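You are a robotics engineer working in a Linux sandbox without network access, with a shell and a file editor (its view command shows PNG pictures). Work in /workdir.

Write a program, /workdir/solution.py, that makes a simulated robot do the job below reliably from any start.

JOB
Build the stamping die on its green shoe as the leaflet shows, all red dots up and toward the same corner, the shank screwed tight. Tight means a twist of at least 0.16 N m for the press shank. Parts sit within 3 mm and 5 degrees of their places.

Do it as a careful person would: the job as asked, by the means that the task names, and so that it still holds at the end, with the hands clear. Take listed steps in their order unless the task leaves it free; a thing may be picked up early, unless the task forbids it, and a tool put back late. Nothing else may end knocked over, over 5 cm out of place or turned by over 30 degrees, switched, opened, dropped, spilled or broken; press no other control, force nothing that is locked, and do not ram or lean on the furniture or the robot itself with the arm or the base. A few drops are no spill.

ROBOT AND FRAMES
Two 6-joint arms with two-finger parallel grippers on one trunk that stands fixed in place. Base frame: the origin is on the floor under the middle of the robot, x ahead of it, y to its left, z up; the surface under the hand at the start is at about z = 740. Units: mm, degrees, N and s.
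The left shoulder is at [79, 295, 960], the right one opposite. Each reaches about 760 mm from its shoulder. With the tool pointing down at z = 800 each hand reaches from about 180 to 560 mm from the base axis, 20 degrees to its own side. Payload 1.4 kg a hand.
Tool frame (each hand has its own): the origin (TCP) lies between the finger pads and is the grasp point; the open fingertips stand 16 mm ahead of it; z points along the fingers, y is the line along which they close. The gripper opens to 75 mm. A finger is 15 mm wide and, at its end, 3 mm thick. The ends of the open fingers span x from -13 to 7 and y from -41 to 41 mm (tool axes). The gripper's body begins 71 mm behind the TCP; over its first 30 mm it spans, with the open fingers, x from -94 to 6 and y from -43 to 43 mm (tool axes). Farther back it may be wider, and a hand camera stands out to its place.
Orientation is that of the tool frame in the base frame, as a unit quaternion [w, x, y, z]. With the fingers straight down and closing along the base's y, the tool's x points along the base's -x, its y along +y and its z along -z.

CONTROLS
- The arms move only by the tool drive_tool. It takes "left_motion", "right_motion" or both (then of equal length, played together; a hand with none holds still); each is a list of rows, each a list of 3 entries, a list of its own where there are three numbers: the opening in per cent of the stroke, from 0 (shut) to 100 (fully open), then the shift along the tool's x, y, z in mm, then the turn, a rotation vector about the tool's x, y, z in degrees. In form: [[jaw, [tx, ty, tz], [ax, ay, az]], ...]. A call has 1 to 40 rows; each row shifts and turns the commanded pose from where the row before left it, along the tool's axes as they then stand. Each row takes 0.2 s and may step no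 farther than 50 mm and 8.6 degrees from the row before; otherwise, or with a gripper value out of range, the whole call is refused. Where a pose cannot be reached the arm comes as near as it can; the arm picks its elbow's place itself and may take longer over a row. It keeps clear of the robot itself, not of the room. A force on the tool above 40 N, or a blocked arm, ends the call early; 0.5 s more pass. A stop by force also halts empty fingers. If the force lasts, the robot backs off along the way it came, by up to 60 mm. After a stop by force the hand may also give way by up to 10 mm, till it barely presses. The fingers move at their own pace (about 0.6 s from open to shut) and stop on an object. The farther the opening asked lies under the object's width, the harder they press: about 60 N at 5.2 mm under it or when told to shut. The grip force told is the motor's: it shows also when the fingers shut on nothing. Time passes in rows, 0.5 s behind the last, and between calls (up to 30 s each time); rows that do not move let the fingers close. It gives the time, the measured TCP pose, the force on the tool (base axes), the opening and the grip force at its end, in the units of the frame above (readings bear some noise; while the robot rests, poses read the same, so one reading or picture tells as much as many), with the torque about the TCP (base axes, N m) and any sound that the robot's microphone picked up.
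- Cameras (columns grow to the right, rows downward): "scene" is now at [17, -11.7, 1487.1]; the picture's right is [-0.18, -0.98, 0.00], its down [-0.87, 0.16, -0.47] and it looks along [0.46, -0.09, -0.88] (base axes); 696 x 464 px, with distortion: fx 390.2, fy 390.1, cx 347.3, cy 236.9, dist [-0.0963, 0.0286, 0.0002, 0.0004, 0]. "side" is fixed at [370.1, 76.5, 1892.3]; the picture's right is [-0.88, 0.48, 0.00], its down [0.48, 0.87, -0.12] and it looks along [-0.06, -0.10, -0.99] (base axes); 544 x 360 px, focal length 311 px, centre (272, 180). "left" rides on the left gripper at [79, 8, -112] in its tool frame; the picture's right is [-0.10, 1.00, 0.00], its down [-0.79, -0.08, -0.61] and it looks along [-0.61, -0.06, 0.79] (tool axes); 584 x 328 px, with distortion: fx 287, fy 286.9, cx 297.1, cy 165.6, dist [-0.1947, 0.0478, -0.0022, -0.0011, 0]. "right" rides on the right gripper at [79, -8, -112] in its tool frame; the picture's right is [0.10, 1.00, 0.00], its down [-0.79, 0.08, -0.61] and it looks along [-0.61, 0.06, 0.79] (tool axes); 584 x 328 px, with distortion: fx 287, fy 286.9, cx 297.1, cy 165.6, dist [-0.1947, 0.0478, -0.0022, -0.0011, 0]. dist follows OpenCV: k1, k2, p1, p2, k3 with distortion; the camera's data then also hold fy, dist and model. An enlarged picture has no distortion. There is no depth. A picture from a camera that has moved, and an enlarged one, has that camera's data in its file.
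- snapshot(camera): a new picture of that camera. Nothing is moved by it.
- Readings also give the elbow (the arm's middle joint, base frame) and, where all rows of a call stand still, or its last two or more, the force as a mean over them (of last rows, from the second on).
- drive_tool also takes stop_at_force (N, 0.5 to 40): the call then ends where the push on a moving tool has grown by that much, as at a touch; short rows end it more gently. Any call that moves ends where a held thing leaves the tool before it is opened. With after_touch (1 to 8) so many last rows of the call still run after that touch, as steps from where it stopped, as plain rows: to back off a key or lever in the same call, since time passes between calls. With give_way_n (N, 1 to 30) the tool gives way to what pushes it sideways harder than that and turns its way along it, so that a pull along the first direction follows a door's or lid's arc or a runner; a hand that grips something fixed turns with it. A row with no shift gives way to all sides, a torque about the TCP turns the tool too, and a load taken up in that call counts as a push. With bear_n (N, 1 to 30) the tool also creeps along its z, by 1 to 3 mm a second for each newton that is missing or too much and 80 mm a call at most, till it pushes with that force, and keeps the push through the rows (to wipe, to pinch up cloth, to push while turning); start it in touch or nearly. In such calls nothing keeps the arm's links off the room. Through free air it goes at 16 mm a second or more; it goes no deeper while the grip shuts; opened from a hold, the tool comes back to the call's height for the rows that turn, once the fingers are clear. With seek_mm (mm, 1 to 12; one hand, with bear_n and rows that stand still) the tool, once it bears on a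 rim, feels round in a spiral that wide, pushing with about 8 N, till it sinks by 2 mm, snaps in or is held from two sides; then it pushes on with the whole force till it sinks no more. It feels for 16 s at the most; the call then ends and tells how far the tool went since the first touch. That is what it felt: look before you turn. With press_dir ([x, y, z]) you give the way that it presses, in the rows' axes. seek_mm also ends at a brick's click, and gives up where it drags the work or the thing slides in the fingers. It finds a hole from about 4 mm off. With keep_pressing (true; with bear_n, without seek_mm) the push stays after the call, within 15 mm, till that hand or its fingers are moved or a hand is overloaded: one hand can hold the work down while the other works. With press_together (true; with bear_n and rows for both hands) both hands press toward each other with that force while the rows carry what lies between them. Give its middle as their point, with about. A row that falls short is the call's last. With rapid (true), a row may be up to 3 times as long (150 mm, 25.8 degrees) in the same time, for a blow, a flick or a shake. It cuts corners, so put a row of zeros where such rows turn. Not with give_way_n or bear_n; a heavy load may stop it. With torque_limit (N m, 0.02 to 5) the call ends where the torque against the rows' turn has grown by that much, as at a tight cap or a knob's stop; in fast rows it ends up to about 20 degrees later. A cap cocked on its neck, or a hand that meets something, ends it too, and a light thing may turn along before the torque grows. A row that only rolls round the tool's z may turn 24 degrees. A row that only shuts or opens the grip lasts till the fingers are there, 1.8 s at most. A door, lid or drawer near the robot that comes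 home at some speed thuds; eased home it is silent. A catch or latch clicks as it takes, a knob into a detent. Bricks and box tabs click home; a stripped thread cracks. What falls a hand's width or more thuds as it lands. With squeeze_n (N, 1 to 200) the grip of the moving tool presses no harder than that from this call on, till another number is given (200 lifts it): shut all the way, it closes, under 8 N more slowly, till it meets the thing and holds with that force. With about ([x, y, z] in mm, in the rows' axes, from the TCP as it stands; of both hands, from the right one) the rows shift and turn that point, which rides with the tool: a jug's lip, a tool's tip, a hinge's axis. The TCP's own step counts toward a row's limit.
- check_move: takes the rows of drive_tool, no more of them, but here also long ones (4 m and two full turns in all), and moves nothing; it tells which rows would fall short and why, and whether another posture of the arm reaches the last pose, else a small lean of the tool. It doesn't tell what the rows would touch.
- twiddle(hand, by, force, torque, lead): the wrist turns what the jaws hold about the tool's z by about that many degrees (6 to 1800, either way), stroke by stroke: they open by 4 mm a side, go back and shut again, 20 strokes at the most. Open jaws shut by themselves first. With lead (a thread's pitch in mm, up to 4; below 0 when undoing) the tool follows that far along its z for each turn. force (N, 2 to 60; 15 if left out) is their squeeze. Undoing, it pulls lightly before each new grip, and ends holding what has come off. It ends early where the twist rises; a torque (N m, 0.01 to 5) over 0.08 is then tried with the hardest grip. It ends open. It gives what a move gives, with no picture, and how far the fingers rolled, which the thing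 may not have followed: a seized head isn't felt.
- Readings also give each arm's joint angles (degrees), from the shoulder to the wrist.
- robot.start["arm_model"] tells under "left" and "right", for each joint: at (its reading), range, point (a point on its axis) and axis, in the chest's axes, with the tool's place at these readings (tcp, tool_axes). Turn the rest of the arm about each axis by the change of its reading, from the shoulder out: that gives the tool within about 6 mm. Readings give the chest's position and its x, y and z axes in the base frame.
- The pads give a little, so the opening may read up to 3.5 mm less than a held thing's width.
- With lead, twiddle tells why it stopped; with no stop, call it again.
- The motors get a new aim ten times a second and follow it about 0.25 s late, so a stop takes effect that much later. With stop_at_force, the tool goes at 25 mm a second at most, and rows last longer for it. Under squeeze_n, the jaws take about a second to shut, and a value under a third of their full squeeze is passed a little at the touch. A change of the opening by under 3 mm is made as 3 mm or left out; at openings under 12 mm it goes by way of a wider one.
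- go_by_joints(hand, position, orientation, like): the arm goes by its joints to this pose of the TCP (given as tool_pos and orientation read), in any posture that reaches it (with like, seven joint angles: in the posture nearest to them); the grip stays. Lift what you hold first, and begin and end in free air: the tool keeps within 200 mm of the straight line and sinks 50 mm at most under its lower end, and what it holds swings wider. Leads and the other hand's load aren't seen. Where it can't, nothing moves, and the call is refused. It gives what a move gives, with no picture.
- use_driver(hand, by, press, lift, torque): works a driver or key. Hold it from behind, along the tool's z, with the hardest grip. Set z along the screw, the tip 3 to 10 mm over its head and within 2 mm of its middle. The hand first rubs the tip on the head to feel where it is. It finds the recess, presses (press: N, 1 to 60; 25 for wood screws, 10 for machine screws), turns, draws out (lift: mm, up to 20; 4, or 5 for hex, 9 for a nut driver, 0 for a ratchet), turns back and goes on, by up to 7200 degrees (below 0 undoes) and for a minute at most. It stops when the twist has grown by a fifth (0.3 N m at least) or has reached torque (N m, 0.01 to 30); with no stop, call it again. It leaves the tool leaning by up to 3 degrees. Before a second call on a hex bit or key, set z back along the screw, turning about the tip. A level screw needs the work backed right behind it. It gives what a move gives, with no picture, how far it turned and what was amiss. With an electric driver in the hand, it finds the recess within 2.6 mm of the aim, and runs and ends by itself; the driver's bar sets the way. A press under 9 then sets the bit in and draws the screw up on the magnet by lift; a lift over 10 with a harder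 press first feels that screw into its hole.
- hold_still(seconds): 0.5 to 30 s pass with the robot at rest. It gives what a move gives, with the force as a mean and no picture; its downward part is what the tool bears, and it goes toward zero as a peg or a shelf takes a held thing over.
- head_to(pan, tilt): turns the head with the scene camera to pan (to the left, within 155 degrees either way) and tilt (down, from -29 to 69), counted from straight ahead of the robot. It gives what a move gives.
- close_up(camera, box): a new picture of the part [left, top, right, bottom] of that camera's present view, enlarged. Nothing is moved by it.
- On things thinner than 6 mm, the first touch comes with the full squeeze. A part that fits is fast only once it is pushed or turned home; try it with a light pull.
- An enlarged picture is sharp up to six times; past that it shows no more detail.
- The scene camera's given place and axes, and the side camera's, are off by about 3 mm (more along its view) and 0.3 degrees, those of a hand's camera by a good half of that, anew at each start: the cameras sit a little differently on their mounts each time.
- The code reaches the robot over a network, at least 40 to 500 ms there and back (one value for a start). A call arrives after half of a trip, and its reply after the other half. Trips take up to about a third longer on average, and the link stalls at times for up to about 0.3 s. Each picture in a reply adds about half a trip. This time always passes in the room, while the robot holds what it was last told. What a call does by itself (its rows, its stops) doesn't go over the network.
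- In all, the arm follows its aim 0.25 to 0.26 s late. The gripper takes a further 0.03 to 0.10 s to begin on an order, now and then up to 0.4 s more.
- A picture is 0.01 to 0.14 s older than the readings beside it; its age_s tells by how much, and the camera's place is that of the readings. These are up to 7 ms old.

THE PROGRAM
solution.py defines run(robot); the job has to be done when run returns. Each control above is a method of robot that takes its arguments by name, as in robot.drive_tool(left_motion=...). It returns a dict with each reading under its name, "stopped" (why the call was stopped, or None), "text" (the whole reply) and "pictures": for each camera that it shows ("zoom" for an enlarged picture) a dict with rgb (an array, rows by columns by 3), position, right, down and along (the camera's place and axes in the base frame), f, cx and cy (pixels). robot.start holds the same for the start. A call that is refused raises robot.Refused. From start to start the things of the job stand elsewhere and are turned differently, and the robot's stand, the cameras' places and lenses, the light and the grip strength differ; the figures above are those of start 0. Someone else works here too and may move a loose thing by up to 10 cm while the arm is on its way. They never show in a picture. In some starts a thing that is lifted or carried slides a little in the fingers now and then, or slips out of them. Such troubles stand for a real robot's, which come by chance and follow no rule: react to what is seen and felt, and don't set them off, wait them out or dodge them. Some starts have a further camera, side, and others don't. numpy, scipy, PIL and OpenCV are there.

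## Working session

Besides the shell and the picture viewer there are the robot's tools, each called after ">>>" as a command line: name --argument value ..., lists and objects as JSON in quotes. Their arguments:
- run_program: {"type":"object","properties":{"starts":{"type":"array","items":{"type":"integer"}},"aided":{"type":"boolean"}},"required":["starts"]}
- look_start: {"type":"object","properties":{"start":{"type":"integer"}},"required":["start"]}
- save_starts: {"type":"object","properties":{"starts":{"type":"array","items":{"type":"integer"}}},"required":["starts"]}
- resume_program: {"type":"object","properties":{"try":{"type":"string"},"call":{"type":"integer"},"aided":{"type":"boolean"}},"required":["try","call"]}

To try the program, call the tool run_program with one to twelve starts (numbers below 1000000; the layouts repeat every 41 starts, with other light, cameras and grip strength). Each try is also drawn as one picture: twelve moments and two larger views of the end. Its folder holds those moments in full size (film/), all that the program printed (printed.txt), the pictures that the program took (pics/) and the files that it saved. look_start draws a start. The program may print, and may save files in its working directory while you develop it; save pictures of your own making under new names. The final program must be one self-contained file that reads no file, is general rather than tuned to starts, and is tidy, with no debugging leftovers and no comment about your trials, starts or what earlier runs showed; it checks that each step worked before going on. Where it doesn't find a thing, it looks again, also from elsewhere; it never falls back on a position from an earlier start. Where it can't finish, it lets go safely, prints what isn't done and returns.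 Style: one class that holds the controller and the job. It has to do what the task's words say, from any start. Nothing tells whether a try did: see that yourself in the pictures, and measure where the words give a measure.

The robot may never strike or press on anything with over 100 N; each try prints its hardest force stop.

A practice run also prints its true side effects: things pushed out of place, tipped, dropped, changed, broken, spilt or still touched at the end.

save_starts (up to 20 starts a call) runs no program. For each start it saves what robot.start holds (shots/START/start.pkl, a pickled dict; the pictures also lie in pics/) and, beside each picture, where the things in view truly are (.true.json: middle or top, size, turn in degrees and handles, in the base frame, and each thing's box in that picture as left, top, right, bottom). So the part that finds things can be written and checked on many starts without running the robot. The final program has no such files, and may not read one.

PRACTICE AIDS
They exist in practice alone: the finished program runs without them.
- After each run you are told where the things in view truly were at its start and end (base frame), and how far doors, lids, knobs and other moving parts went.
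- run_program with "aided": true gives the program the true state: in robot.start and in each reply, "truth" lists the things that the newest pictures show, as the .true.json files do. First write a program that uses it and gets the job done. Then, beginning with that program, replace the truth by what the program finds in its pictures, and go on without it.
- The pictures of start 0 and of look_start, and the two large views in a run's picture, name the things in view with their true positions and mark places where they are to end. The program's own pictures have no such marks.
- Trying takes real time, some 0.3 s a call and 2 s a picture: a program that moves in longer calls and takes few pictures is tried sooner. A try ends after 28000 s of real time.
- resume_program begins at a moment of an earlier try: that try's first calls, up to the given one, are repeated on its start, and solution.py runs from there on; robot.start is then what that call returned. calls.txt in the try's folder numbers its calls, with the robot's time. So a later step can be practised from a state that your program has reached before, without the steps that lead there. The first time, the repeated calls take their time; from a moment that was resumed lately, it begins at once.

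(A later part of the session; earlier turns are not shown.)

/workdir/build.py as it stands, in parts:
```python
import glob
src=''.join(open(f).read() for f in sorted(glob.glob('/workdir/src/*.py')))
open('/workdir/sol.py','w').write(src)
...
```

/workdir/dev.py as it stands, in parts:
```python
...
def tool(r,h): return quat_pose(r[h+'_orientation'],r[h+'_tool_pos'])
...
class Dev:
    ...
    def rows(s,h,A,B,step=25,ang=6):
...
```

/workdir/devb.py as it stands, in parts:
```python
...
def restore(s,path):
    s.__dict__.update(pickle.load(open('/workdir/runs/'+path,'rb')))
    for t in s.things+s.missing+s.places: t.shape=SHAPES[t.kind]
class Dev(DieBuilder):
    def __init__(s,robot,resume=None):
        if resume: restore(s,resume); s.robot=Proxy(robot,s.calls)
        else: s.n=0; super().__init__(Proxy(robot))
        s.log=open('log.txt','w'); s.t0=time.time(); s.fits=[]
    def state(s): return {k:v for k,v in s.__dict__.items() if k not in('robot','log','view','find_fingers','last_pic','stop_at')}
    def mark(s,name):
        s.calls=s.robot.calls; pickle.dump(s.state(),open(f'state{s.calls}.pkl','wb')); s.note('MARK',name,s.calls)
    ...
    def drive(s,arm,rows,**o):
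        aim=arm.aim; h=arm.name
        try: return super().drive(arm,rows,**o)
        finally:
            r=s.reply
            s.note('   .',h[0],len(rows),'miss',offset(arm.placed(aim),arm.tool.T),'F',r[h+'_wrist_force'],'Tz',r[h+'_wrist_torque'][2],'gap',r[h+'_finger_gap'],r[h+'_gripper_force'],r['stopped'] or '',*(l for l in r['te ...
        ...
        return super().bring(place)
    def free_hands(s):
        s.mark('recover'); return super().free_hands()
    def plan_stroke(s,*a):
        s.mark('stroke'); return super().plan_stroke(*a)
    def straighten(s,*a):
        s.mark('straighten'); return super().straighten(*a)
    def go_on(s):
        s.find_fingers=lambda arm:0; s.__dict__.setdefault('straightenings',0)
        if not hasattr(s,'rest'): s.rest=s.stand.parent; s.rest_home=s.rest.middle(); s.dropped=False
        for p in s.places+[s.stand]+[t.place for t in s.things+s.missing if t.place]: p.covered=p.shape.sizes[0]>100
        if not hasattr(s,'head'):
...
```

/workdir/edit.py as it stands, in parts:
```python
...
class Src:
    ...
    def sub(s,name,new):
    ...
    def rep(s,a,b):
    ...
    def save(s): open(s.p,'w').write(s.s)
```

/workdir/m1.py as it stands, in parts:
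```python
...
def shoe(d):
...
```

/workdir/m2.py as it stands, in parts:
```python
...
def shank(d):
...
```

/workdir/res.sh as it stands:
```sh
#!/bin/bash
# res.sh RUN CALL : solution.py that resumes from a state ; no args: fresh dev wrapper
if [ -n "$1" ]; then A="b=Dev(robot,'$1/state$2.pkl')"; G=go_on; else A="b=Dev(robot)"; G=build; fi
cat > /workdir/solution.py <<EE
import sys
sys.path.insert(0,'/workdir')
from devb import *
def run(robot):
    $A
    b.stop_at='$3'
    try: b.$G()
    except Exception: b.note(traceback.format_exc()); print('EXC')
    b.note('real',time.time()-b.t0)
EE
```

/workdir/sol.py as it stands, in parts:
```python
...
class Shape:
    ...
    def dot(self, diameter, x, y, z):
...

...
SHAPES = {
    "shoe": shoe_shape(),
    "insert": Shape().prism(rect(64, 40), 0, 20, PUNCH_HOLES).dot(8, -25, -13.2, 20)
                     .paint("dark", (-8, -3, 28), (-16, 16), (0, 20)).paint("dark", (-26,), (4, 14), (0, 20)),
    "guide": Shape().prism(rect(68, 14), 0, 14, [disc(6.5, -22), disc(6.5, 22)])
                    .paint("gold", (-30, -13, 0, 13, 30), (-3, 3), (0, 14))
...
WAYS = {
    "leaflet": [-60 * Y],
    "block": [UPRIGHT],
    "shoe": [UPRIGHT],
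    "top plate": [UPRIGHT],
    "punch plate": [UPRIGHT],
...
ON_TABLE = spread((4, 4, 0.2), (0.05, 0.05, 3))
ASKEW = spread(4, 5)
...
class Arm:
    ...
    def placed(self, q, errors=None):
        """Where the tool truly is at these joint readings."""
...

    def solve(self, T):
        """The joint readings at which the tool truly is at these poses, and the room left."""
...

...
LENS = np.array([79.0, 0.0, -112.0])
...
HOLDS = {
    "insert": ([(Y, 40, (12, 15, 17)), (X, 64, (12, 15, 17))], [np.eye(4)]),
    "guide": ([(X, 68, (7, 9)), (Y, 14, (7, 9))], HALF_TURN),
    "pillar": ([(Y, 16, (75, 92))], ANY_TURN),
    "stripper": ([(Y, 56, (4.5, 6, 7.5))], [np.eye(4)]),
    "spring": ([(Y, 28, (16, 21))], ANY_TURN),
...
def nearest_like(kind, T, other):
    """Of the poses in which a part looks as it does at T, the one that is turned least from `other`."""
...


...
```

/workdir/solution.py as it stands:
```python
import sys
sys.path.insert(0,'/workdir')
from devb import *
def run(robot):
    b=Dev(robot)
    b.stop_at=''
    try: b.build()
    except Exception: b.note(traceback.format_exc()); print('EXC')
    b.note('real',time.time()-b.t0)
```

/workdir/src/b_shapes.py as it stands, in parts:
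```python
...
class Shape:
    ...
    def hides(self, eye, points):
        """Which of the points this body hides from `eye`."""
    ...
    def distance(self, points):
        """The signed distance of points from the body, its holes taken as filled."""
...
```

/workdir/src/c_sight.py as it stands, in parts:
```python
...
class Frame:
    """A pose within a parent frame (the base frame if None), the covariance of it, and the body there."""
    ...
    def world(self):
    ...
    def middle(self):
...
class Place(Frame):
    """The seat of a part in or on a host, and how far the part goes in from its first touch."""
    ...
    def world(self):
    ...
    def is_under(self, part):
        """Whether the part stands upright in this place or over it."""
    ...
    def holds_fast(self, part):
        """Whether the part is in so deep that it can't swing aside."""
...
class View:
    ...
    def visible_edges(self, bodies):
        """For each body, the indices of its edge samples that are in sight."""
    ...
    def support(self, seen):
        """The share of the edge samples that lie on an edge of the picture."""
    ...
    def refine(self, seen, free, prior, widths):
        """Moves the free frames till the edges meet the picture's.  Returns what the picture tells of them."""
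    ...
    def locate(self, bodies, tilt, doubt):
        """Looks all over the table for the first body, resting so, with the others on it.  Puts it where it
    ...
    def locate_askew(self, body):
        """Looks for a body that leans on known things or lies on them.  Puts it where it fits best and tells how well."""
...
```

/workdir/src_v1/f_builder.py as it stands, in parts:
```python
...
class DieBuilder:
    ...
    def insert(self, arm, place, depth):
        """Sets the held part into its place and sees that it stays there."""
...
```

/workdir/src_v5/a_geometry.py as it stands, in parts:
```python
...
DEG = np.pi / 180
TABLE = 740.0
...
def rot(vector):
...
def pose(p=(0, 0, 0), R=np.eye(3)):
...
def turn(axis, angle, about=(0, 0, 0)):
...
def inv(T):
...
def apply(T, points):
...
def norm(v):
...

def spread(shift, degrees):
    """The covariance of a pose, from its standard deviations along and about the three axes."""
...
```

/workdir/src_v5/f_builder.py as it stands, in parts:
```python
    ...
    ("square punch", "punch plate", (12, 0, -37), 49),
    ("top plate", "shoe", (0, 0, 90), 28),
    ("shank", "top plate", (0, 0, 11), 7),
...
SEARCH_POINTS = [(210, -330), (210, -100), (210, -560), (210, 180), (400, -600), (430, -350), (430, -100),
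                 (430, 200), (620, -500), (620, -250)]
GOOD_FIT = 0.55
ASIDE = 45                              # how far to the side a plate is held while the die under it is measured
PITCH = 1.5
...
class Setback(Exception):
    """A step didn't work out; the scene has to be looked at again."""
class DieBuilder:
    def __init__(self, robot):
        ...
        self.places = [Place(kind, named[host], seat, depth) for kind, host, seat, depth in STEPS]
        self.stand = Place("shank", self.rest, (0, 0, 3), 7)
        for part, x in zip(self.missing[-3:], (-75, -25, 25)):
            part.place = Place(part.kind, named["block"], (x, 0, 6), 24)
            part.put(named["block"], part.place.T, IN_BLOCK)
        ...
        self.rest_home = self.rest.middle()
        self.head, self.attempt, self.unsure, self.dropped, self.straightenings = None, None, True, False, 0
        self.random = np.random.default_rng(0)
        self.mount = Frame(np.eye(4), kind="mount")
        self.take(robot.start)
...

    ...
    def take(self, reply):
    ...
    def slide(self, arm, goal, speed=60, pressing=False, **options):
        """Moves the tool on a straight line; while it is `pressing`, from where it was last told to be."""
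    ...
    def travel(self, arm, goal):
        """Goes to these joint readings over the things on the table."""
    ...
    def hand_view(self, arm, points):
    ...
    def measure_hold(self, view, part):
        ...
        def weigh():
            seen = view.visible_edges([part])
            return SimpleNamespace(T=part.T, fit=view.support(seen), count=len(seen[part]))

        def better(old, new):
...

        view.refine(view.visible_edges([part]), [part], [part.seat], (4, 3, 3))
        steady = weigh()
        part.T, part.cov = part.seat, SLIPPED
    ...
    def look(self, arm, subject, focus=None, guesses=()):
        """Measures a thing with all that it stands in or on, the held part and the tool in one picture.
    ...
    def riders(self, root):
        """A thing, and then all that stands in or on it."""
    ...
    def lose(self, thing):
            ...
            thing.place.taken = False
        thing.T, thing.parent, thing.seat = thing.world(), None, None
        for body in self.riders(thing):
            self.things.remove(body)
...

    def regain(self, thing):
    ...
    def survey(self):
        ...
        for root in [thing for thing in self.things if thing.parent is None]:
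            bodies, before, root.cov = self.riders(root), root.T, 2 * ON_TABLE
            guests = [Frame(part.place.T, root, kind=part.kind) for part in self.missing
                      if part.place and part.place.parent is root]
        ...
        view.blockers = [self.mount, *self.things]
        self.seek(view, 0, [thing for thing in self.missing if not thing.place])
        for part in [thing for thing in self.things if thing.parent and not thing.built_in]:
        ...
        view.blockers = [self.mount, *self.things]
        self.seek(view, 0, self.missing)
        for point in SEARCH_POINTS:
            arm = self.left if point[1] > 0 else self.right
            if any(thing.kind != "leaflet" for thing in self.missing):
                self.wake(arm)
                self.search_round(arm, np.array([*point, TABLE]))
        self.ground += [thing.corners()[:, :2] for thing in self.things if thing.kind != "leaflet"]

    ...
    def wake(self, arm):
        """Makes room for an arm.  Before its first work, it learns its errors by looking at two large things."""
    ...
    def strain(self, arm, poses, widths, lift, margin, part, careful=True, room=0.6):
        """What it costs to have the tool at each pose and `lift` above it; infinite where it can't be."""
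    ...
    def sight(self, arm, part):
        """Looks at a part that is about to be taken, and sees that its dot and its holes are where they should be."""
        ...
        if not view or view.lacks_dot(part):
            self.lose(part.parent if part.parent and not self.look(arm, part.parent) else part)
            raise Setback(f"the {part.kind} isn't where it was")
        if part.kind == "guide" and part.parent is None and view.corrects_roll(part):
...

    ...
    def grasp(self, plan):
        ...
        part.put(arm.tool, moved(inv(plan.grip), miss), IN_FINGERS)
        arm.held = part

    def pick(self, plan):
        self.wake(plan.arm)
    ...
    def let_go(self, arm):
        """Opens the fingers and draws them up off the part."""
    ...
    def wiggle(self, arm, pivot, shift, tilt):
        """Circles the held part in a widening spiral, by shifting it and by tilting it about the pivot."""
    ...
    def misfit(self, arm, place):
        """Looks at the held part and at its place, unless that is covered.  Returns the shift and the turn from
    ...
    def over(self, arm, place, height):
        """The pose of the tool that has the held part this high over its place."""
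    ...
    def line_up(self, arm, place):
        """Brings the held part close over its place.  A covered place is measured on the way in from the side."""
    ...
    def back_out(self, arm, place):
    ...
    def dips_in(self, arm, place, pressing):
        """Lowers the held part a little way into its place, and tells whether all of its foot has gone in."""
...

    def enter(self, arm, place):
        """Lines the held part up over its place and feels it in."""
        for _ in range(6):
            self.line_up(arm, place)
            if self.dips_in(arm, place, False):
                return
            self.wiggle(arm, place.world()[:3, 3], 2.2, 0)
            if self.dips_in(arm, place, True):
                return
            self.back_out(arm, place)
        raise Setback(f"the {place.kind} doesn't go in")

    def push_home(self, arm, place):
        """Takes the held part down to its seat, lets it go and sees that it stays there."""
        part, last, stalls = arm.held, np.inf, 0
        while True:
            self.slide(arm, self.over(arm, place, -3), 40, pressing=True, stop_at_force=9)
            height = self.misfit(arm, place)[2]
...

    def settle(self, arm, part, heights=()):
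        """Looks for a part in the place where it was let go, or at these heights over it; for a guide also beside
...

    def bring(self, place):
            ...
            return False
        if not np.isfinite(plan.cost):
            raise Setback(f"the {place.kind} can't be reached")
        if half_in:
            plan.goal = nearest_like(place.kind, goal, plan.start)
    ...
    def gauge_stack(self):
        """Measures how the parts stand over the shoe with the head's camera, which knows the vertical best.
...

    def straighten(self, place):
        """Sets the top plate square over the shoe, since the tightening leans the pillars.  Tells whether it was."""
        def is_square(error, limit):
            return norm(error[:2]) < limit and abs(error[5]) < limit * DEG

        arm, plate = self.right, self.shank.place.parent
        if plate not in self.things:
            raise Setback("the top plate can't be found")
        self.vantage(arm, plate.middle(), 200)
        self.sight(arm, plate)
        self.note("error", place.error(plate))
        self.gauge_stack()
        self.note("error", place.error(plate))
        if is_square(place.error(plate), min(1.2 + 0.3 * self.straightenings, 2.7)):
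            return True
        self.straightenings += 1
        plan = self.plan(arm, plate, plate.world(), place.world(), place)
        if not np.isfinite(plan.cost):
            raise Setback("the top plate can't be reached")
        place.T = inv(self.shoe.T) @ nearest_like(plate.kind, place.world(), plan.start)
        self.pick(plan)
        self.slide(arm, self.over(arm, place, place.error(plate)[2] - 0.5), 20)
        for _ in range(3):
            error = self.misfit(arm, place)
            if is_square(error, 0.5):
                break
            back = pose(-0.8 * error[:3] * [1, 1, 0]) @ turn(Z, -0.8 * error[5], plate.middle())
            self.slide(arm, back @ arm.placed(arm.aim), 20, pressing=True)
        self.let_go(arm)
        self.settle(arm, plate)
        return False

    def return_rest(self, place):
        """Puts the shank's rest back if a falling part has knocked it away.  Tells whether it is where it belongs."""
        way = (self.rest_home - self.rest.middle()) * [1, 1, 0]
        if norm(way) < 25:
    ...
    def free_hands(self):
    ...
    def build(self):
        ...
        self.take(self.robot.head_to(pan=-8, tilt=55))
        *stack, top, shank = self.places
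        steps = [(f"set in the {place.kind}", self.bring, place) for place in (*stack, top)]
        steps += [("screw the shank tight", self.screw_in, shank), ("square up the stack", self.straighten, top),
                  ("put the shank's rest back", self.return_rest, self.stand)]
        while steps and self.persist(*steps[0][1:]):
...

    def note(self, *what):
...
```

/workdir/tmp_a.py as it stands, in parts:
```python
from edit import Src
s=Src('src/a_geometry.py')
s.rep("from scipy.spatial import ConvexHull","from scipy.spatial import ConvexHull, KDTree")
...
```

View /tmp/m.png

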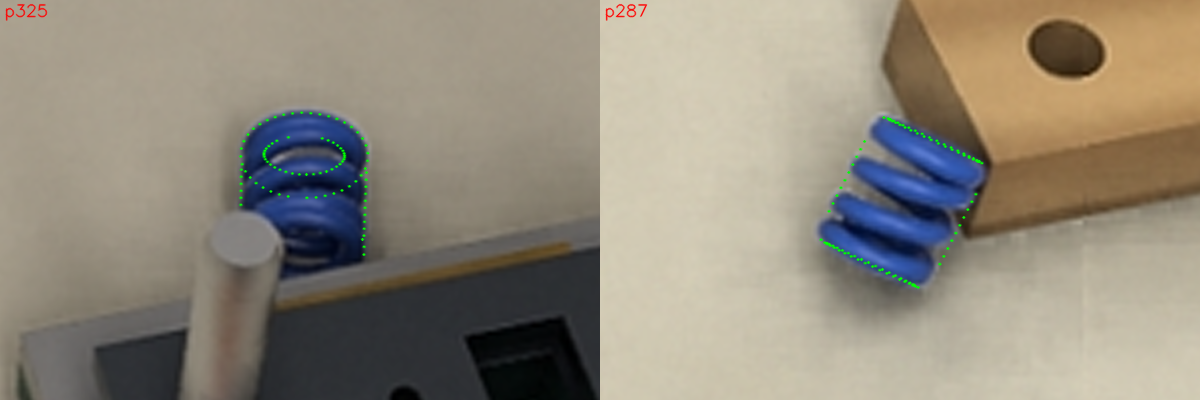

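```bash
cd /workdir && export OMP_NUM_THREADS=1; cat > /tmp/e2.py <<'E'
import sys; sys.path.insert(0,'/workdir')
from edit import Src
f=Src('src/f_builder.py')
f.rep('''    ("top plate", "shoe", (0, 0, 90), 28),''','''    ("top plate", "punch plate", (0, 0, 12), 28),''')
f.rep('''GOOD_FIT = 0.55
''','''# Where a place is felt for, try by try: shifts along and across the hand camera's line of sight.
NUDGES = [(0, 0), (0, 0), (2, 0), (-2, 0), (0, 0), (0, 2), (0, -2), (3.5, 0), (-3.5, 0)]
GOOD_FIT = 0.55
''')
f.rep('''        self.stand = Place("shank", self.rest, (0, 0, 3), 7)
''','''        self.stand = Place("shank", self.rest, (0, 0, 3), 7)
        self.square = Place("top plate", self.shoe, (0, 0, 90), 28)
''')
f.rep('''        self.head, self.attempt, self.unsure, self.dropped, self.straightenings = None, None, True, False, 0
''','''        self.leans = []                      # how far off the top plate was before each straightening
        self.head, self.attempt, self.unsure, self.dropped = None, None, True, False
''')
f.rep('''self.mount = Frame(np.eye(4), kind="mount")''','''self.mount = Frame(pose(8 * X), kind="mount")       # as it blocks the view, with a margin''')
f.sub('vantage','''
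    def vantage(self, arm, point, height, unlike=0 * Z):
        """Goes to where the hand's camera has a free view of a point from this height, if possible in a direction
        that is not the `unlike` one."""
        poses, rays = [], []
        for yaw, tilt in itertools.product(np.arange(0, 360, 15) * DEG, np.arange(-30, 31, 10) * DEG):
            R = rot(Z * yaw) @ rot(Y * (np.pi + tilt))
            rays.append(R @ (-0.42, 0, 0.91))
            poses.append(pose(point + rays[-1] * height / rays[-1][2] - R @ LENS, R))
        poses = np.array(poses)
        eyes = apply(poses, LENS[None])[:, 0]
        cost = self.strain(arm, poses, np.full(len(poses), 75), 0, 0, None, room=20)
        cost += 20 * ((eyes[:, 0] < 190) | (poses[:, 2, 3] < TABLE + 130))
        cost += np.abs(arm.solve(poses)[0] - arm.q).max(1) / 6 + 10 * np.maximum(np.dot(rays, unlike) - 0.7, 0)
        for body in self.things:
            if body.distance(point) > 5:
                cost += 3 * body.shape.hides(apply(inv(body.world()), point), apply(inv(body.world()), eyes))
        if cost.min() < 20:
            arm.jaw = 75.0
            self.travel(arm, arm.solve(poses[np.argmin(cost)])[0])
        return cost.min() < 20
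''')
f.rep('''            return SimpleNamespace(T=part.T, fit=view.support(seen), count=len(seen[part]))
''','''            possible = not fast or part.place.is_under(part)
            return SimpleNamespace(T=part.T, fit=view.support(seen) * possible, count=len(seen[part]))
''')
f.rep('''        view.refine(view.visible_edges([part]), [part], [part.seat], (4, 3, 3))
        steady = weigh()''','''        fast = part.place and part.place.holds_fast(part)
        view.refine(view.visible_edges([part]), [part], [part.seat], (4, 3, 3))
        steady = weigh()''')
f.rep('''        thing.T, thing.parent, thing.seat = thing.world(), None, None
''','''        thing.T, thing.parent, thing.seat, thing.last_seen = thing.world(), None, None, thing.middle()
''')
f.sub('seek','''
    def seek(self, view, doubt, wanted, also_askew=True):
        """Looks for missing things in one picture.  Returns those that it finds."""
        found = []
        for root in sorted(wanted, key=lambda thing: list(WAYS).index(thing.kind)):
            if root.parent is not None:
                continue
            bodies, fits = self.riders(root), []
            for tilt in WAYS[root.kind]:
                if not fits or fits[0][0] < 0.72:
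                    fits.append((view.locate(bodies, tilt, doubt) - 0.1 * bool(fits), root.T))
            score, root.T = max(fits, key=lambda fit: fit[0])
            self.note("seek", root.kind, score, root.middle())
            if score < FOUND and also_askew and root.last_seen is not None and root.kind in HOLDS:
                score = view.locate_askew(root)
                self.note("seek askew", root.kind, score, root.middle(), root.T[:3, 2])
            if score > FOUND:
                root.cov, root.place = ON_TABLE, None
                self.regain(root)
                view.blockers += bodies
                found.append(root)
        return found

    def inspect(self, thing, unlike):
        """Looks at a thing from near by, if possible in a direction that is not the `unlike` one."""
        arm = self.nearest_arm(thing.middle())
        if self.vantage(arm, thing.middle(), 200, unlike):
            self.sight(arm, thing)

    def cross_check(self, things, eye):
        """Looks from another side at things that were seen askew, since one picture leaves their distance open."""
        for thing in things:
            if thing.askew:
                ray = np.r_[unit(thing.middle() - eye), 0, 0, 0]
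                thing.cov = ASKEW + 12 ** 2 * np.outer(ray, ray)
                self.inspect(thing, ray[:3])

    def any_direction(self):
        return unit(self.random.normal((0, 0, -1.5), 1))
''')
f.rep('''GOOD_FIT = 0.55
''','''GOOD_FIT, FOUND = 0.55, 0.54
''')
f.rep('''root.T, 2 * ON_TABLE
''','''root.T, ASKEW if root.askew else 2 * ON_TABLE
''')
f.rep('''[thing for thing in self.missing if not thing.place])''','''[thing for thing in self.missing if not thing.place], also_askew=False)''')
f.rep('''        self.seek(view, 0, self.missing)
        for point in SEARCH_POINTS:
            arm = self.left if point[1] > 0 else self.right
            if any(thing.kind != "leaflet" for thing in self.missing):
                self.wake(arm)
                self.search_round(arm, np.array([*point, TABLE]))
''','''        self.cross_check(self.seek(view, 0, self.missing), self.head[:3, 3])
        clues = [(thing.last_seen[:2], 240) for thing in self.missing if thing.last_seen is not None]
        for point, height in clues + [(point, 320) for point in SEARCH_POINTS]:
            if any(thing.kind != "leaflet" for thing in self.missing):
                self.search_round(np.array([*point, TABLE]), height)
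        for thing in self.missing:
            thing.refuted = []
''')
f.sub('search_round','''
    def search_round(self, point, height):
        """Looks for the missing things with a hand's camera, from this height over a point on the table."""
        arm = self.nearest_arm(point)
        if not self.vantage(arm, point, height, self.any_direction()):
            return
        view = self.hand_view(arm, point + 0.47 * height * np.array([X, -X, Y, -Y]))
        found = self.seek(view, spread((2, 2, 6), (1.5, 1.5, 0)), self.missing)
        for thing in found:
            thing.cov = spread((10, 10, 0.2), (0.05, 0.05, 4))
            if not thing.askew and not self.look(arm, thing):
                self.lose(thing)
        self.cross_check(found, arm.camera.world()[:3, 3])

    def nearest_arm(self, point):
        """The arm on this point's side, made ready for work."""
        arm = self.left if point[1] > 0 else self.right
        self.wake(arm)
        return arm
''')
f.rep('''            self.lose(part.parent if part.parent and not self.look(arm, part.parent) else part)
''','''            gone = part.parent if part.parent and not self.look(arm, part.parent) else part
            gone.refuted.append(gone.world())
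            self.lose(gone)
''')
f.rep('''        arm.held = part

    def pick''','''        arm.held, part.askew, part.refuted = part, False, []

    def pick''')
f.sub('enter','''
    def enter(self, arm, place):
        """Lines the held part up over its place and feels it in."""
        ahead = unit((place.world()[:3, 3] - arm.camera.world()[:3, 3]) * [1, 1, 0])
        try:
            for place.nudge in np.dot(NUDGES, [ahead, np.cross(Z, ahead)]):
                self.line_up(arm, place)
                if self.dips_in(arm, place, False):
                    return
                self.wiggle(arm, place.world()[:3, 3], 2.2, 0)
                if self.dips_in(arm, place, True):
                    return
                self.back_out(arm, place)
        finally:
            place.nudge = np.zeros(3)
        raise Setback(f"the {place.kind} doesn't go in")
''')
f.rep('''        if not np.isfinite(plan.cost):
            raise Setback(f"the {place.kind} can't be reached")''','''        if not np.isfinite(plan.cost):
            self.inspect(plan.part, self.any_direction())
            raise Setback(f"the {place.kind} can't be reached")''')
f.sub('straighten','''
    def straighten(self, place):
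        """Sets the top plate square over the shoe, since the tightening leans the pillars.  Tells whether it was."""
        def is_square(error, limit):
            return norm(error[:2]) < limit and abs(error[5]) < limit * DEG

        arm, plate = self.right, self.shank.place.parent
        if plate not in self.things:
            raise Setback("the top plate can't be found")
        self.vantage(arm, plate.middle(), 200)
        self.sight(arm, plate)
        place.T = nearest_like(plate.kind, place.T, plate.T)
        self.note("error", place.error(plate))
        self.gauge_stack()
        self.note("error", place.error(plate))
        if is_square(place.error(plate), min(1.0 + 0.3 * len(self.leans), 2.7)):
            return True
        self.leans.append(place.error(plate))
        spring_back = np.clip(0.8 * sum(self.leans[1:], np.zeros(6)), -2, 2)
        plan = self.plan(arm, plate, plate.world(), place.world(), place)
        if not np.isfinite(plan.cost):
            raise Setback("the top plate can't be reached")
        place.T = inv(self.shoe.T) @ nearest_like(plate.kind, place.world(), plan.start)
        self.pick(plan)
        self.slide(arm, self.over(arm, place, place.error(plate)[2] - 0.5), 20)
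        for _ in range(4):
            error = self.misfit(arm, place) + spring_back
            if is_square(error, 0.5):
                break
            back = pose(-0.8 * error[:3] * [1, 1, 0]) @ turn(Z, -0.8 * error[5], plate.middle())
            self.slide(arm, back @ arm.placed(arm.aim), 20, pressing=True)
        self.let_go(arm)
        self.settle(arm, plate)
        return False
''')
f.rep('''        *stack, top, shank = self.places
        steps = [(f"set in the {place.kind}", self.bring, place) for place in (*stack, top)]
        steps += [("screw the shank tight", self.screw_in, shank), ("square up the stack", self.straighten, top),
''','''        steps = [(f"set in the {place.kind}", self.bring, place) for place in self.places[:-1]]
        steps += [("screw the shank tight", self.screw_in, self.places[-1]),
                  ("square up the stack", self.straighten, self.square),
''')
f.save()
a=Src('src/a_geometry.py')
a.rep('''def spread(''','''def unit(v):
    return v / norm(v)


def spread(''')
a.save()
E
python3 /tmp/e2.py && python3 build.py && python3 - <<'E'
from edit import Src
d=Src('devb.py')
d.rep('''    for t in s.things+s.missing+s.places: t.shape=SHAPES[t.kind]
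''','''    for t in s.things+s.missing+s.places: t.shape=SHAPES[t.kind]
    for t in s.things+s.missing+[s.mount]+[a.origin for a in s.arms if a.origin]:
        for k,v in dict(askew=False,last_seen=None,refuted=[]).items(): t.__dict__.setdefault(k,v)
    for t in s.missing:
        if s.ground and t.last_seen is None: t.last_seen=t.middle()
    for p in s.places+[s.stand]+[t.place for t in s.things+s.missing if t.place]: p.__dict__.setdefault('nudge',np.zeros(3))
    s.mount.T=pose(8*X); s.__dict__.setdefault('leans',[]); s.__dict__.setdefault('square',Place("top plate",s.shoe,(0,0,90),28))
''')
d.rep("s.__dict__.setdefault('straightenings',0)","")
d.rep('''    def go_on(s):''','''    doom=None; dooms=()
    def carry(s,arm,goal):
        """dev only: lets the part fall somewhere on its way, to practise the recovery"""
        kind=arm.held.kind
        if kind in s.dooms:
            s.dooms=list(s.dooms); s.dooms.remove(kind); s.doom=np.random.default_rng(int(abs(goal[0,3])*1000)).uniform(*s.late)
        try: return super().carry(arm,goal)
        finally: s.doom=None
    def fall(s,arm,rows):
        k=min(len(rows)-1,int(s.doom*len(rows))); s.doom=None
        motion=[[0 if i<k else min(100,(arm.width+12)/.75),list(r[:3]),list(r[3:]/DEG)] for i,r in enumerate(rows[:k+2])]
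        s.take(s.robot.drive_tool(**{arm.name+'_motion':motion})); s.note('FORCED DROP',arm.held.kind,arm.tool.T[:3,3]); arm.aim=arm.q
        s.take(s.robot.hold_still(seconds=1))
        return [np.zeros(6)]
    def go_on(s):''')
d.rep('''        aim=arm.aim; h=arm.name
''','''        aim=arm.aim; h=arm.name
        if s.doom is not None and arm.held: rows=s.fall(arm,rows); o={}
''')
d.rep('''    def free_hands(s):
''','''    def free_hands(s):
        s.recoveries=getattr(s,'recoveries',0)+1
        if s.recoveries>getattr(s,'patience',99): raise RuntimeError('patience')
''')
d.rep('''    def settle''' if 0 else '''    def plan_stroke(s,*a):''','''    def push_home(s,*a):
        r=super().push_home(*a); s.recoveries=0; return r
    def plan_stroke(s,*a):''')
d.save()
E
grep -n "MARK" runs/045_start69/log.txt | sed -n 10,16p;  grep -n "MARK" runs/045_start62/log.txt | sed -n 14,20p; ./res.sh 045_start69 276 "punch plate"
```

```text
2139 lines
304: 416.0 MARK recover 225
308: 424.7 MARK stripper 236
346: 489.9 MARK spring 266
359: 512.8 MARK recover 276
388: 610.6 MARK spring 311
432: 659.2 MARK spring 339
434: 659.2 MARK recover 339
325: 333.8 MARK stripper 253
349: 375.5 MARK stripper 275
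386: 421.4 MARK spring 304
399: 440.0 MARK recover 314
403: 445.8 MARK spring 325
408: 456.0 MARK recover 327
411: 461.8 MARK spring 337
```

>>> resume_program --try "045_start69" --call 276

```text
start 69: the program ran to its end; ended at 736 s after 119 calls; force stops 0; side effects: none; picture: runs/046_start69/film.png
truly, at the start (base frame, mm): die shoe middle [450.0, -126.0, 756.0], turned 173.0 degrees; die insert middle [551.0, 204.0, 750.0], turned -4.0 degrees; guide pillar middle [591.0, -361.0, 802.0], turned -85.0 degrees; strip guide middle [288.0, 151.0, 747.0], turned 133.0 degrees; die spring middle [441.0, -367.0, 756.0], turned -40.0 degrees; guide pillar middle [596.0, -410.0, 802.0], turned -85.0 degrees; strip guide middle [618.0, -58.0, 747.0], turned 42.0 degrees; die spring middle [424.0, -283.0, 756.0], turned 24.0 degrees; stripper plate middle [360.0, 150.0, 744.0], turned -90.0 degrees; punch plate middle [447.0, 132.0, 746.0], turned -96.0 degrees; round punch middle [600.0, -460.0, 775.0], turned -85.0 degrees; square punch middle [434.0, -548.0, 769.0], turned 32.0 degrees; top plate middle [603.0, 69.0, 749.0], turned -98.0 degrees; press shank middle [589.0, -155.0, 753.0], turned -143.0 degrees; shank rest middle [430.0, -490.0, 745.0], turned -90.0 degrees; tool block middle [598.0, -435.0, 755.0], turned -85.0 degrees
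truly, at the end (base frame, mm): die shoe middle [450.0, -126.0, 756.0], turned 173.0 degrees; die insert middle [450.0, -127.0, 764.0], turned 173.0 degrees; guide pillar middle [509.0, -133.0, 802.0], turned 75.0 degrees; strip guide middle [453.0, -98.0, 771.0], turned 172.0 degrees; die spring middle [509.0, -134.0, 802.0], turned -12.0 degrees; guide pillar middle [394.0, -118.0, 802.0], turned 148.0 degrees; strip guide middle [446.0, -155.0, 771.0], turned 173.0 degrees; die spring middle [394.0, -118.0, 802.0], turned 7.0 degrees; stripper plate middle [451.0, -126.0, 782.0], turned 173.0 degrees; punch plate middle [447.0, 132.0, 746.0], turned -96.0 degrees; round punch middle [600.0, -461.0, 775.0], turned -84.0 degrees; square punch middle [434.0, -548.0, 769.0], turned 32.0 degrees; top plate middle [603.0, 69.0, 749.0], turned -98.0 degrees; press shank middle [589.0, -155.0, 753.0], turned -143.0 degrees; shank rest middle [430.0, -490.0, 745.0], turned -90.0 degrees; tool block middle [597.0, -436.0, 755.0], turned -84.0 degrees
Setback: the spring doesn't go down.
EXC
```

```bash
cd /workdir && grep -v -E "^ *[0-9.]+ +\. " runs/046_start69/log.txt | cut -c1-150 | head -120; ./res.sh 045_start62 314 "punch plate"
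```

```text
 514.2 MARK recover 277
 523.2 seek spring 0.46 [ 556.61 -308.57  756.  ]
 523.2 seek spring 0.46 [ 556.61 -308.57  756.  ]
 523.2 seek askew spring 0.69 [ 559.42 -309.98  761.79] [-0.58  0.51 -0.63]
 538.9   look 112 spring [0.81 0.81 0.62] f 598 rel [9.88 -5.75 -9.61 | -5.88 -1.24 0.56] 
 538.9 MARK spring 290
 538.9 plan spring 0.46 None None
 547.9   look 113 spring [0.76 0.76 0.99] f 591 rel [-0.49 -0.67 0.70 | 0.00 -0.51 0.02] 
 550.4   look 114 spring [0.71 0.71 0.91] f 736 rel [-0.15 -0.08 0.03 | 0.14 0.09 0.05] 
 553.6   look 115 spring [0.66 0.66 0.8 ] f 611 rel [-1.67 0.69 -0.00 | 0.35 0.13 0.14] 
 555.5   look 116 spring [0.67 0.67 0.75] f 619 rel [0.21 -0.70 -0.32 | -0.13 -0.02 -0.04] 
 560.5   hold 117 spring 0.78 [0.71 0.25 0.18 | -0.13 -0.11 -0.02]
 565.1   hold 118 spring 0.65 [-1.11 -1.22 20.22 | 0.43 -4.30 0.16]
 567.8   hold 119 spring 0.66 [0.18 -0.14 -0.76 | 0.31 -0.49 0.07]
 567.8   look 119 shoe [0.72 0.72 0.55] f 429 rel [-0.73 0.83 -0.28 | 0.20 -0.20 -0.14] 
 571.0   hold 120 spring 0.58 [-0.00 0.06 0.38 | 0.29 1.88 0.05]
 571.0   look 120 shoe [0.67 0.67 0.44] f 812 rel [0.52 -0.41 -1.33 | 0.01 -0.01 0.22] 
 571.0 error [-1.40 2.73 72.94 | 2.38 0.51 0.41]
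 573.6   hold 121 spring 0.64 [0.02 0.08 0.06 | -0.27 0.22 -0.05]
 573.6   look 121 shoe [0.71 0.71 0.44] f 749 rel [-0.26 0.97 0.33 | 0.08 0.09 -0.12] 
 573.6 error [0.02 -1.20 75.28 | 0.15 -0.41 -0.03]
 576.0   hold 122 spring 0.65 [0.00 -0.01 0.02 | 0.06 -0.02 0.01]
 576.0   look 122 shoe [0.78 0.78 0.43] f 749 rel [-0.54 0.79 0.30 | -0.10 -0.02 -0.09] 
 576.0 error [0.01 -1.30 75.90 | 0.01 0.30 -0.16]
 578.5   hold 123 spring 0.67 [-0.05 -0.04 0.02 | 0.01 -0.06 0.00]
 578.5   look 123 shoe [0.79 0.79 0.43] f 757 rel [-0.52 0.18 0.33 | -0.04 0.03 -0.16] 
 578.5 error [0.55 -0.01 74.52 | 0.08 0.01 -0.09]
 581.5   hold 124 spring 0.63 [-0.03 -0.07 -0.00 | 0.11 -0.01 0.02]
 581.5   look 124 shoe [0.75 0.75 0.25] f 766 rel [0.18 -0.09 0.01 | 0.13 0.10 0.20] 
 581.5 error [0.30 0.37 68.83 | 0.00 -0.03 0.10]
 586.9   hold 125 spring 0.59 [-0.12 0.13 -0.82 | -0.63 -0.80 -0.11]
 586.9   look 125 shoe [0.78 0.78 0.  ] f 718 rel [0.23 -0.70 0.37 | 0.01 0.32 -0.20] 
 586.9 error [0.47 0.89 3.38 | -0.85 -0.86 -0.09]
 589.2   hold 126 spring 0.55 [-0.05 -0.01 0.04 | 0.02 0.06 0.00]
 589.2   look 126 shoe [0.78 0.78 0.  ] f 726 rel [0.30 -0.05 -0.07 | 0.11 0.36 -0.06] 
 589.2 error [0.49 1.22 3.29 | 0.13 -0.31 0.02]
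 601.0   hold 127 spring 0.55 [-0.00 0.03 0.08 | -0.02 0.04 -0.00]
 601.0   look 127 shoe [0.75 0.75 0.  ] f 732 rel [0.04 0.78 -0.31 | -0.26 0.33 -0.01] 
 601.0 error [0.47 1.85 2.94 | 0.87 -0.32 -0.03]
 612.7   hold 128 spring 0.65 [-0.02 -0.01 -0.75 | 0.36 -2.92 0.09]
 612.7   look 128 shoe [0.76 0.76 0.  ] f 726 rel [0.91 -0.26 0.10 | -0.15 0.27 0.27] 
 612.7 error [0.46 2.26 3.79 | -2.36 -0.47 0.22]
 624.4   hold 129 spring 0.59 [-0.45 0.20 0.44 | -0.12 0.25 -0.03]
 624.4   look 129 shoe [0.64 0.64 0.  ] f 751 rel [-0.01 0.37 1.04 | -0.18 0.22 -0.12] 
 624.4 error [0.94 1.48 4.23 | 0.93 -0.42 -0.21]
 624.4 SETBACK the spring doesn't go down
 624.4 MARK recover 331
 649.0   look 130 spring [0.69 0.7  0.94] f 471 rel [2.46 -0.38 -1.15 | 0.14 -0.62 -0.49] 
 649.0 error [0.75 -0.09 1.68 | 1.62 -3.63 0.01]
 649.0 MARK spring 345
 649.0 plan spring inf (np.float64(4.112798028874853), 'right', array([ 491.16, -262.26,  754.2 ])) None
 656.3   look 131 spring [0.66 0.66 0.17] f 628 rel [-0.08 0.79 0.99 | 1.03 4.03 0.09] 
 658.9   look 132 spring [0.62 0.62 0.28] f 719 rel [0.74 -1.49 -1.57 | -0.01 0.37 0.10] 
 660.9   look 133 spring [0.66 0.66 0.32] f 734 rel [-0.18 -0.11 0.49 | 0.11 0.29 -0.04] 
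 664.6   look 134 spring [0.65 0.65 0.2 ] f 688 rel [3.01 0.57 0.80 | 0.17 0.14 -0.13] 
 666.8   look 135 spring [0.66 0.66 0.21] f 677 rel [0.48 1.01 0.81 | -0.07 0.09 -0.10] 
 668.7   look 136 spring [0.66 0.66 0.13] f 686 rel [-1.95 -0.29 -0.63 | 0.45 -0.61 0.24] 
 674.3   hold 137 spring 0.82 [-0.16 0.10 -0.11 | 0.05 -0.14 -0.13]
 678.8   hold 138 spring 0.72 [-0.36 -0.07 -0.07 | 0.05 -1.29 -0.11]
 687.9   look 139 spring [0.71 0.71 0.23] f 707 rel [3.14 -1.50 -0.03 | 0.55 0.10 -0.27] 
 687.9 MARK spring 369
 687.9 plan spring 3.14 (np.float64(3.3860767191739454), 'right', array([ 472.89, -260.29,  754.2 ])) None
 695.5   look 140 spring [0.7  0.7  0.64] f 612 rel [-1.16 1.13 4.39 | 0.04 0.05 -0.17] 
 698.1   look 141 spring [0.73 0.73 0.63] f 610 rel [-0.40 -0.07 0.12 | 0.07 -0.32 0.12] 
 701.1   look 142 spring [0.71 0.71 0.44] f 653 rel [-0.38 0.36 -2.64 | -0.35 0.24 0.04] 
 703.0   look 143 spring [0.7 0.7 0.3] f 660 rel [-0.77 -0.14 -1.59 | -0.12 0.19 0.12] 
 704.9   look 144 spring [0.7  0.7  0.39] f 658 rel [-0.13 0.09 0.13 | 0.02 0.07 0.03] 
 709.4   hold 145 spring 0.76 [-0.01 0.06 0.14 | -0.02 0.53 -0.02]
 716.2   hold 146 spring 0.71 [0.02 0.05 0.09 | 0.15 0.12 0.18]
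 718.2   hold 147 spring 0.74 [0.03 -0.00 0.12 | -0.04 -0.07 -0.05]
 718.2   look 147 shoe [0.77 0.77 0.95] f 359 rel [-4.28 1.21 -1.44 | 0.63 1.00 0.74] 
 720.8   hold 148 spring 0.64 [0.01 0.01 -0.30 | 0.04 0.10 0.05]
 720.8   look 148 shoe [0.77 0.77 1.  ] f 706 rel [-0.74 -0.00 0.32 | 0.01 -0.17 -0.12] 
 720.8 error [0.21 -0.08 75.03 | 0.06 0.14 -0.15]
 724.2   hold 149 spring 0.66 [-0.02 0.03 0.01 | -0.01 -0.25 -0.02]
 724.2   look 149 shoe [0.77 0.77 1.  ] f 711 rel [-1.03 0.18 0.57 | -0.04 -0.13 0.12] 
 724.2 error [1.48 0.10 69.00 | -0.14 0.21 -0.03]
 729.3   hold 150 spring 0.55 [-0.04 -0.15 -0.06 | -0.11 -0.43 -0.14]
 729.3   look 150 shoe [0.69 0.69 1.  ] f 666 rel [-0.67 0.08 -0.32 | -0.18 0.21 -0.18] 
 729.3 error [0.60 0.87 0.48 | 0.34 -0.21 -0.19]
 734.8   look 151 spring [0.68 0.68 0.68] f 503 rel [0.92 -0.12 0.28 | -0.20 -0.04 -0.04] 
 734.8 error [0.64 0.64 -0.00 | -0.61 -1.29 0.01]
 734.8 MARK punch plate 395
 734.8 Traceback (most recent call last):
  File "solution.py", line 7, in run
    try: b.go_on()
         ~~~~~~~^^
  File "/workdir/devb.py", line 108, in go_on
    s.build()
    ~~~~~~~^^
  File "/workdir/sol.py", line 2124, in build
    while steps and self.persist(*steps[0][1:]):
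                    ~~~~~~~~~~~~^^^^^^^^^^^^^^^
  File "/workdir/sol.py", line 2096, in persist
    if work(place):
       ~~~~^^^^^^^
  File "/workdir/devb.py", line 76, in bring
    if not place.taken and place.kind==getattr(s,'stop_at',None): raise RuntimeError('stop')
                                                                  ^^^^^^^^^^^^^^^^^^^^^^^^^^
RuntimeError: stop

 734.8 real 205.30
```

>>> resume_program --try "045_start62" --call 314

```text
start 62: the program ran to its end; ended at 1024 s after 431 calls; force stops 0; side effects: none; picture: runs/047_start62/film.png
truly, at the start (base frame, mm): die shoe middle [465.0, -211.0, 756.0], turned -84.0 degrees; die insert middle [580.0, -218.0, 750.0], turned 8.0 degrees; guide pillar middle [591.0, -371.0, 802.0], turned -112.0 degrees; strip guide middle [452.0, -354.0, 747.0], turned -68.0 degrees; die spring middle [563.0, -129.0, 756.0], turned 93.0 degrees; guide pillar middle [573.0, -417.0, 802.0], turned -112.0 degrees; strip guide middle [340.0, 74.0, 747.0], turned -164.0 degrees; die spring middle [628.0, -614.0, 756.0], turned 96.0 degrees; stripper plate middle [370.0, 207.0, 744.0], turned -84.0 degrees; punch plate middle [556.0, 58.0, 746.0], turned -44.0 degrees; round punch middle [554.0, -463.0, 775.0], turned -112.0 degrees; square punch middle [315.0, -481.0, 769.0], turned -34.0 degrees; top plate middle [335.0, -98.0, 749.0], turned 82.0 degrees; press shank middle [418.0, -682.0, 753.0], turned -47.0 degrees; shank rest middle [430.0, -540.0, 745.0], turned -90.0 degrees; tool block middle [563.0, -440.0, 755.0], turned -112.0 degrees
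truly, at the end (base frame, mm): die shoe middle [465.0, -211.0, 756.0], turned -84.0 degrees; die insert middle [464.0, -210.0, 764.0], turned -84.0 degrees; guide pillar middle [470.0, -269.0, 802.0], turned 15.0 degrees; strip guide middle [436.0, -214.0, 771.0], turned -84.0 degrees; die spring middle [539.0, -192.0, 754.0], turned -103.0 degrees; guide pillar middle [459.0, -153.0, 802.0], turned -11.0 degrees; strip guide middle [493.0, -208.0, 771.0], turned -84.0 degrees; die spring middle [460.0, -153.0, 802.0], turned -169.0 degrees; stripper plate middle [465.0, -211.0, 782.0], turned -85.0 degrees; punch plate middle [556.0, 58.0, 746.0], turned -44.0 degrees; round punch middle [553.0, -463.0, 775.0], turned -111.0 degrees; square punch middle [315.0, -481.0, 769.0], turned -34.0 degrees; top plate middle [335.0, -98.0, 749.0], turned 82.0 degrees; press shank middle [418.0, -682.0, 753.0], turned -47.0 degrees; shank rest middle [430.0, -540.0, 745.0], turned -90.0 degrees
Setback: the spring isn't where it was.
Setback: the spring isn't where it was.
Setback: the spring isn't where it was.
Setback: the spring isn't where it was.
Setback: the spring can't be reached.
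Setback: the spring can't be reached.
Setback: the spring can't be reached.
Setback: the spring can't be reached.
Setback: the spring can't be reached.
Setback: the spring can't be reached.
Setback: the spring can't be reached.
Setback: the spring can't be reached.
Setback: the spring can't be reached.
Setback: the spring can't be reached.
Setback: the spring can't be reached.
Setback: the spring can't be reached.
Setback: the spring can't be reached.
Setback: the spring can't be reached.
Setback: the spring can't be reached.
Setback: the spring can't be reached.
Setback: the spring can't be reached.
Setback: the spring can't be reached.
Setback: the spring can't be reached.
Setback: the spring can't be reached.
Setback: the spring can't be reached.
Setback: the spring can't be reached.
Setback: the spring can't be reached.
Setback: the spring can't be reached.
Setback: the spring can't be reached.
Setback: the spring can't be reached.
Setback: the spring can't be reached.
Setback: the spring can't be reached.
Setback: the spring can't be reached.
Not done: set in the spring, set in the punch plate, set in the round punch, set in the square punch, set in the top plate, screw the shank tight, square up the stack, put the shank's rest back.
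```

```bash
cd /workdir && export OMP_NUM_THREADS=1; grep -E "seek|SETB|plan |look .*spring|MARK" runs/047_start62/log.txt | cut -c1-150 | head -60; ls runs/047_start62/state* | tail -3
```

```text
 441.2 MARK recover 315
 446.9 seek spring 0.59 [ 537.04 -194.57  756.  ]
 446.9 MARK spring 326
 446.9 plan spring 0.35 None None
 457.3   look 117 spring [0.38 0.38 0.59] f 595 rel [0.06 -0.13 0.06 | -0.02 -0.02 0.00] FAILED
 457.3 SETBACK the spring isn't where it was
 457.3 MARK recover 328
 463.1 seek spring 0.48 [ 537.19 -194.7   756.  ]
 463.1 seek spring 0.48 [ 537.19 -194.7   756.  ]
 463.1 seek askew spring 0.65 [ 537.86 -194.78  759.02] [-0.28  0.14  0.95]
 475.3   look 118 spring [0.46 0.46 0.1 ] f 596 rel [0.02 0.07 0.01 | 0.02 0.00 0.00] FAILED
 475.3 SETBACK the spring isn't where it was
 475.3 MARK recover 340
 482.1 seek spring 0.49 [ 537.11 -194.76  756.  ]
 482.1 seek spring 0.49 [ 537.11 -194.76  756.  ]
 482.1 seek askew spring 0.63 [ 515.33 -186.77  785.87] [-0.32  0.01 -0.95]
 494.2   look 119 spring [0.41 0.41 0.  ] f 476 rel [0.03 -0.01 -0.03 | 0.01 0.00 -0.00] FAILED
 494.2 SETBACK the spring isn't where it was
 494.2 MARK recover 352
 501.1 seek spring 0.48 [ 536.74 -194.55  756.  ]
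 501.1 seek spring 0.48 [ 536.74 -194.55  756.  ]
 501.1 seek askew spring 0.58 [ 534.76 -193.97  758.99] [-0.3  -0.01 -0.96]
 512.3   look 120 spring [0.51 0.51 0.33] f 733 rel [-1.63 6.17 -0.12 | 3.15 -1.59 -0.12] 
 512.3 MARK spring 364
 512.3 plan spring 2.92 None None
 516.9   look 121 spring [0.74 0.74 0.7 ] f 568 rel [-2.69 -3.54 -7.76 | 0.29 0.95 -0.19] 
 518.2   look 122 spring [0.72 0.72 0.57] f 571 rel [-0.33 0.30 -1.06 | 0.14 0.07 -0.04] 
 520.5   look 123 spring [0.67 0.67 0.07] f 636 rel [0.95 -0.10 1.58 | 0.03 -0.40 -0.02] 
 521.7   look 124 spring [0.66 0.66 0.06] f 659 rel [-0.08 0.14 0.45 | 0.11 -0.05 -0.07] 
 545.7   look 133 spring [0.74 0.6  0.35] f 464 rel [0.15 -0.88 -0.38 | 0.02 0.12 -0.17] 
 545.7 MARK spring 392
 545.7 plan spring inf (np.float64(inf), 'right', array([ 382.19, -176.85,  754.2 ])) (np.float64(2.468385189949091), 'right', array([ 34.64, -20.  , 
 571.3   look 134 spring [0.45 0.45 0.7 ] f 573 rel [0.28 0.37 0.02 | -0.08 0.05 0.09] FAILED
 571.3 SETBACK the spring isn't where it was
 571.3 MARK recover 394
 576.5 seek spring 0.48 [ 537.09 -194.61  756.  ]
 576.5 seek spring 0.48 [ 537.09 -194.61  756.  ]
 576.5 seek askew spring 0.66 [ 444.26 -150.01  827.97] [ 0.13 -0.03 -0.99]
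 589.1   look 135 spring [0.7  0.7  0.77] f 518 rel [-26.86 -9.71 -22.34 | -1.51 7.25 -0.02] 
 589.1 MARK spring 406
 589.1 plan spring inf None None
 592.4   look 136 spring [0.68 0.68 0.76] f 803 rel [-0.62 1.53 -3.82 | 0.38 0.26 0.02] 
 592.4 SETBACK the spring can't be reached
 592.4 MARK recover 408
 599.2 MARK spring 418
 599.2 plan spring inf None None
 609.2   look 137 spring [0.72 0.72 0.96] f 709 rel [4.65 -1.55 0.00 | -1.25 -2.97 0.00] 
 609.2 SETBACK the spring can't be reached
 609.2 MARK recover 420
 613.9 MARK spring 430
 613.9 plan spring inf None None
 623.0   look 138 spring [0.72 0.72 0.9 ] f 696 rel [0.63 3.40 -3.66 | 3.01 -1.41 -0.01] 
 623.0 SETBACK the spring can't be reached
 623.0 MARK recover 432
 627.5 MARK spring 442
 627.5 plan spring inf None None
 637.0   look 139 spring [0.83 0.83 0.97] f 709 rel [-3.19 8.61 0.34 | 5.75 2.68 0.04] 
 637.0 SETBACK the spring can't be reached
 637.0 MARK recover 444
 641.5 MARK spring 454
runs/047_start62/state732.pkl
runs/047_start62/state742.pkl
runs/047_start62/state744.pkl
```

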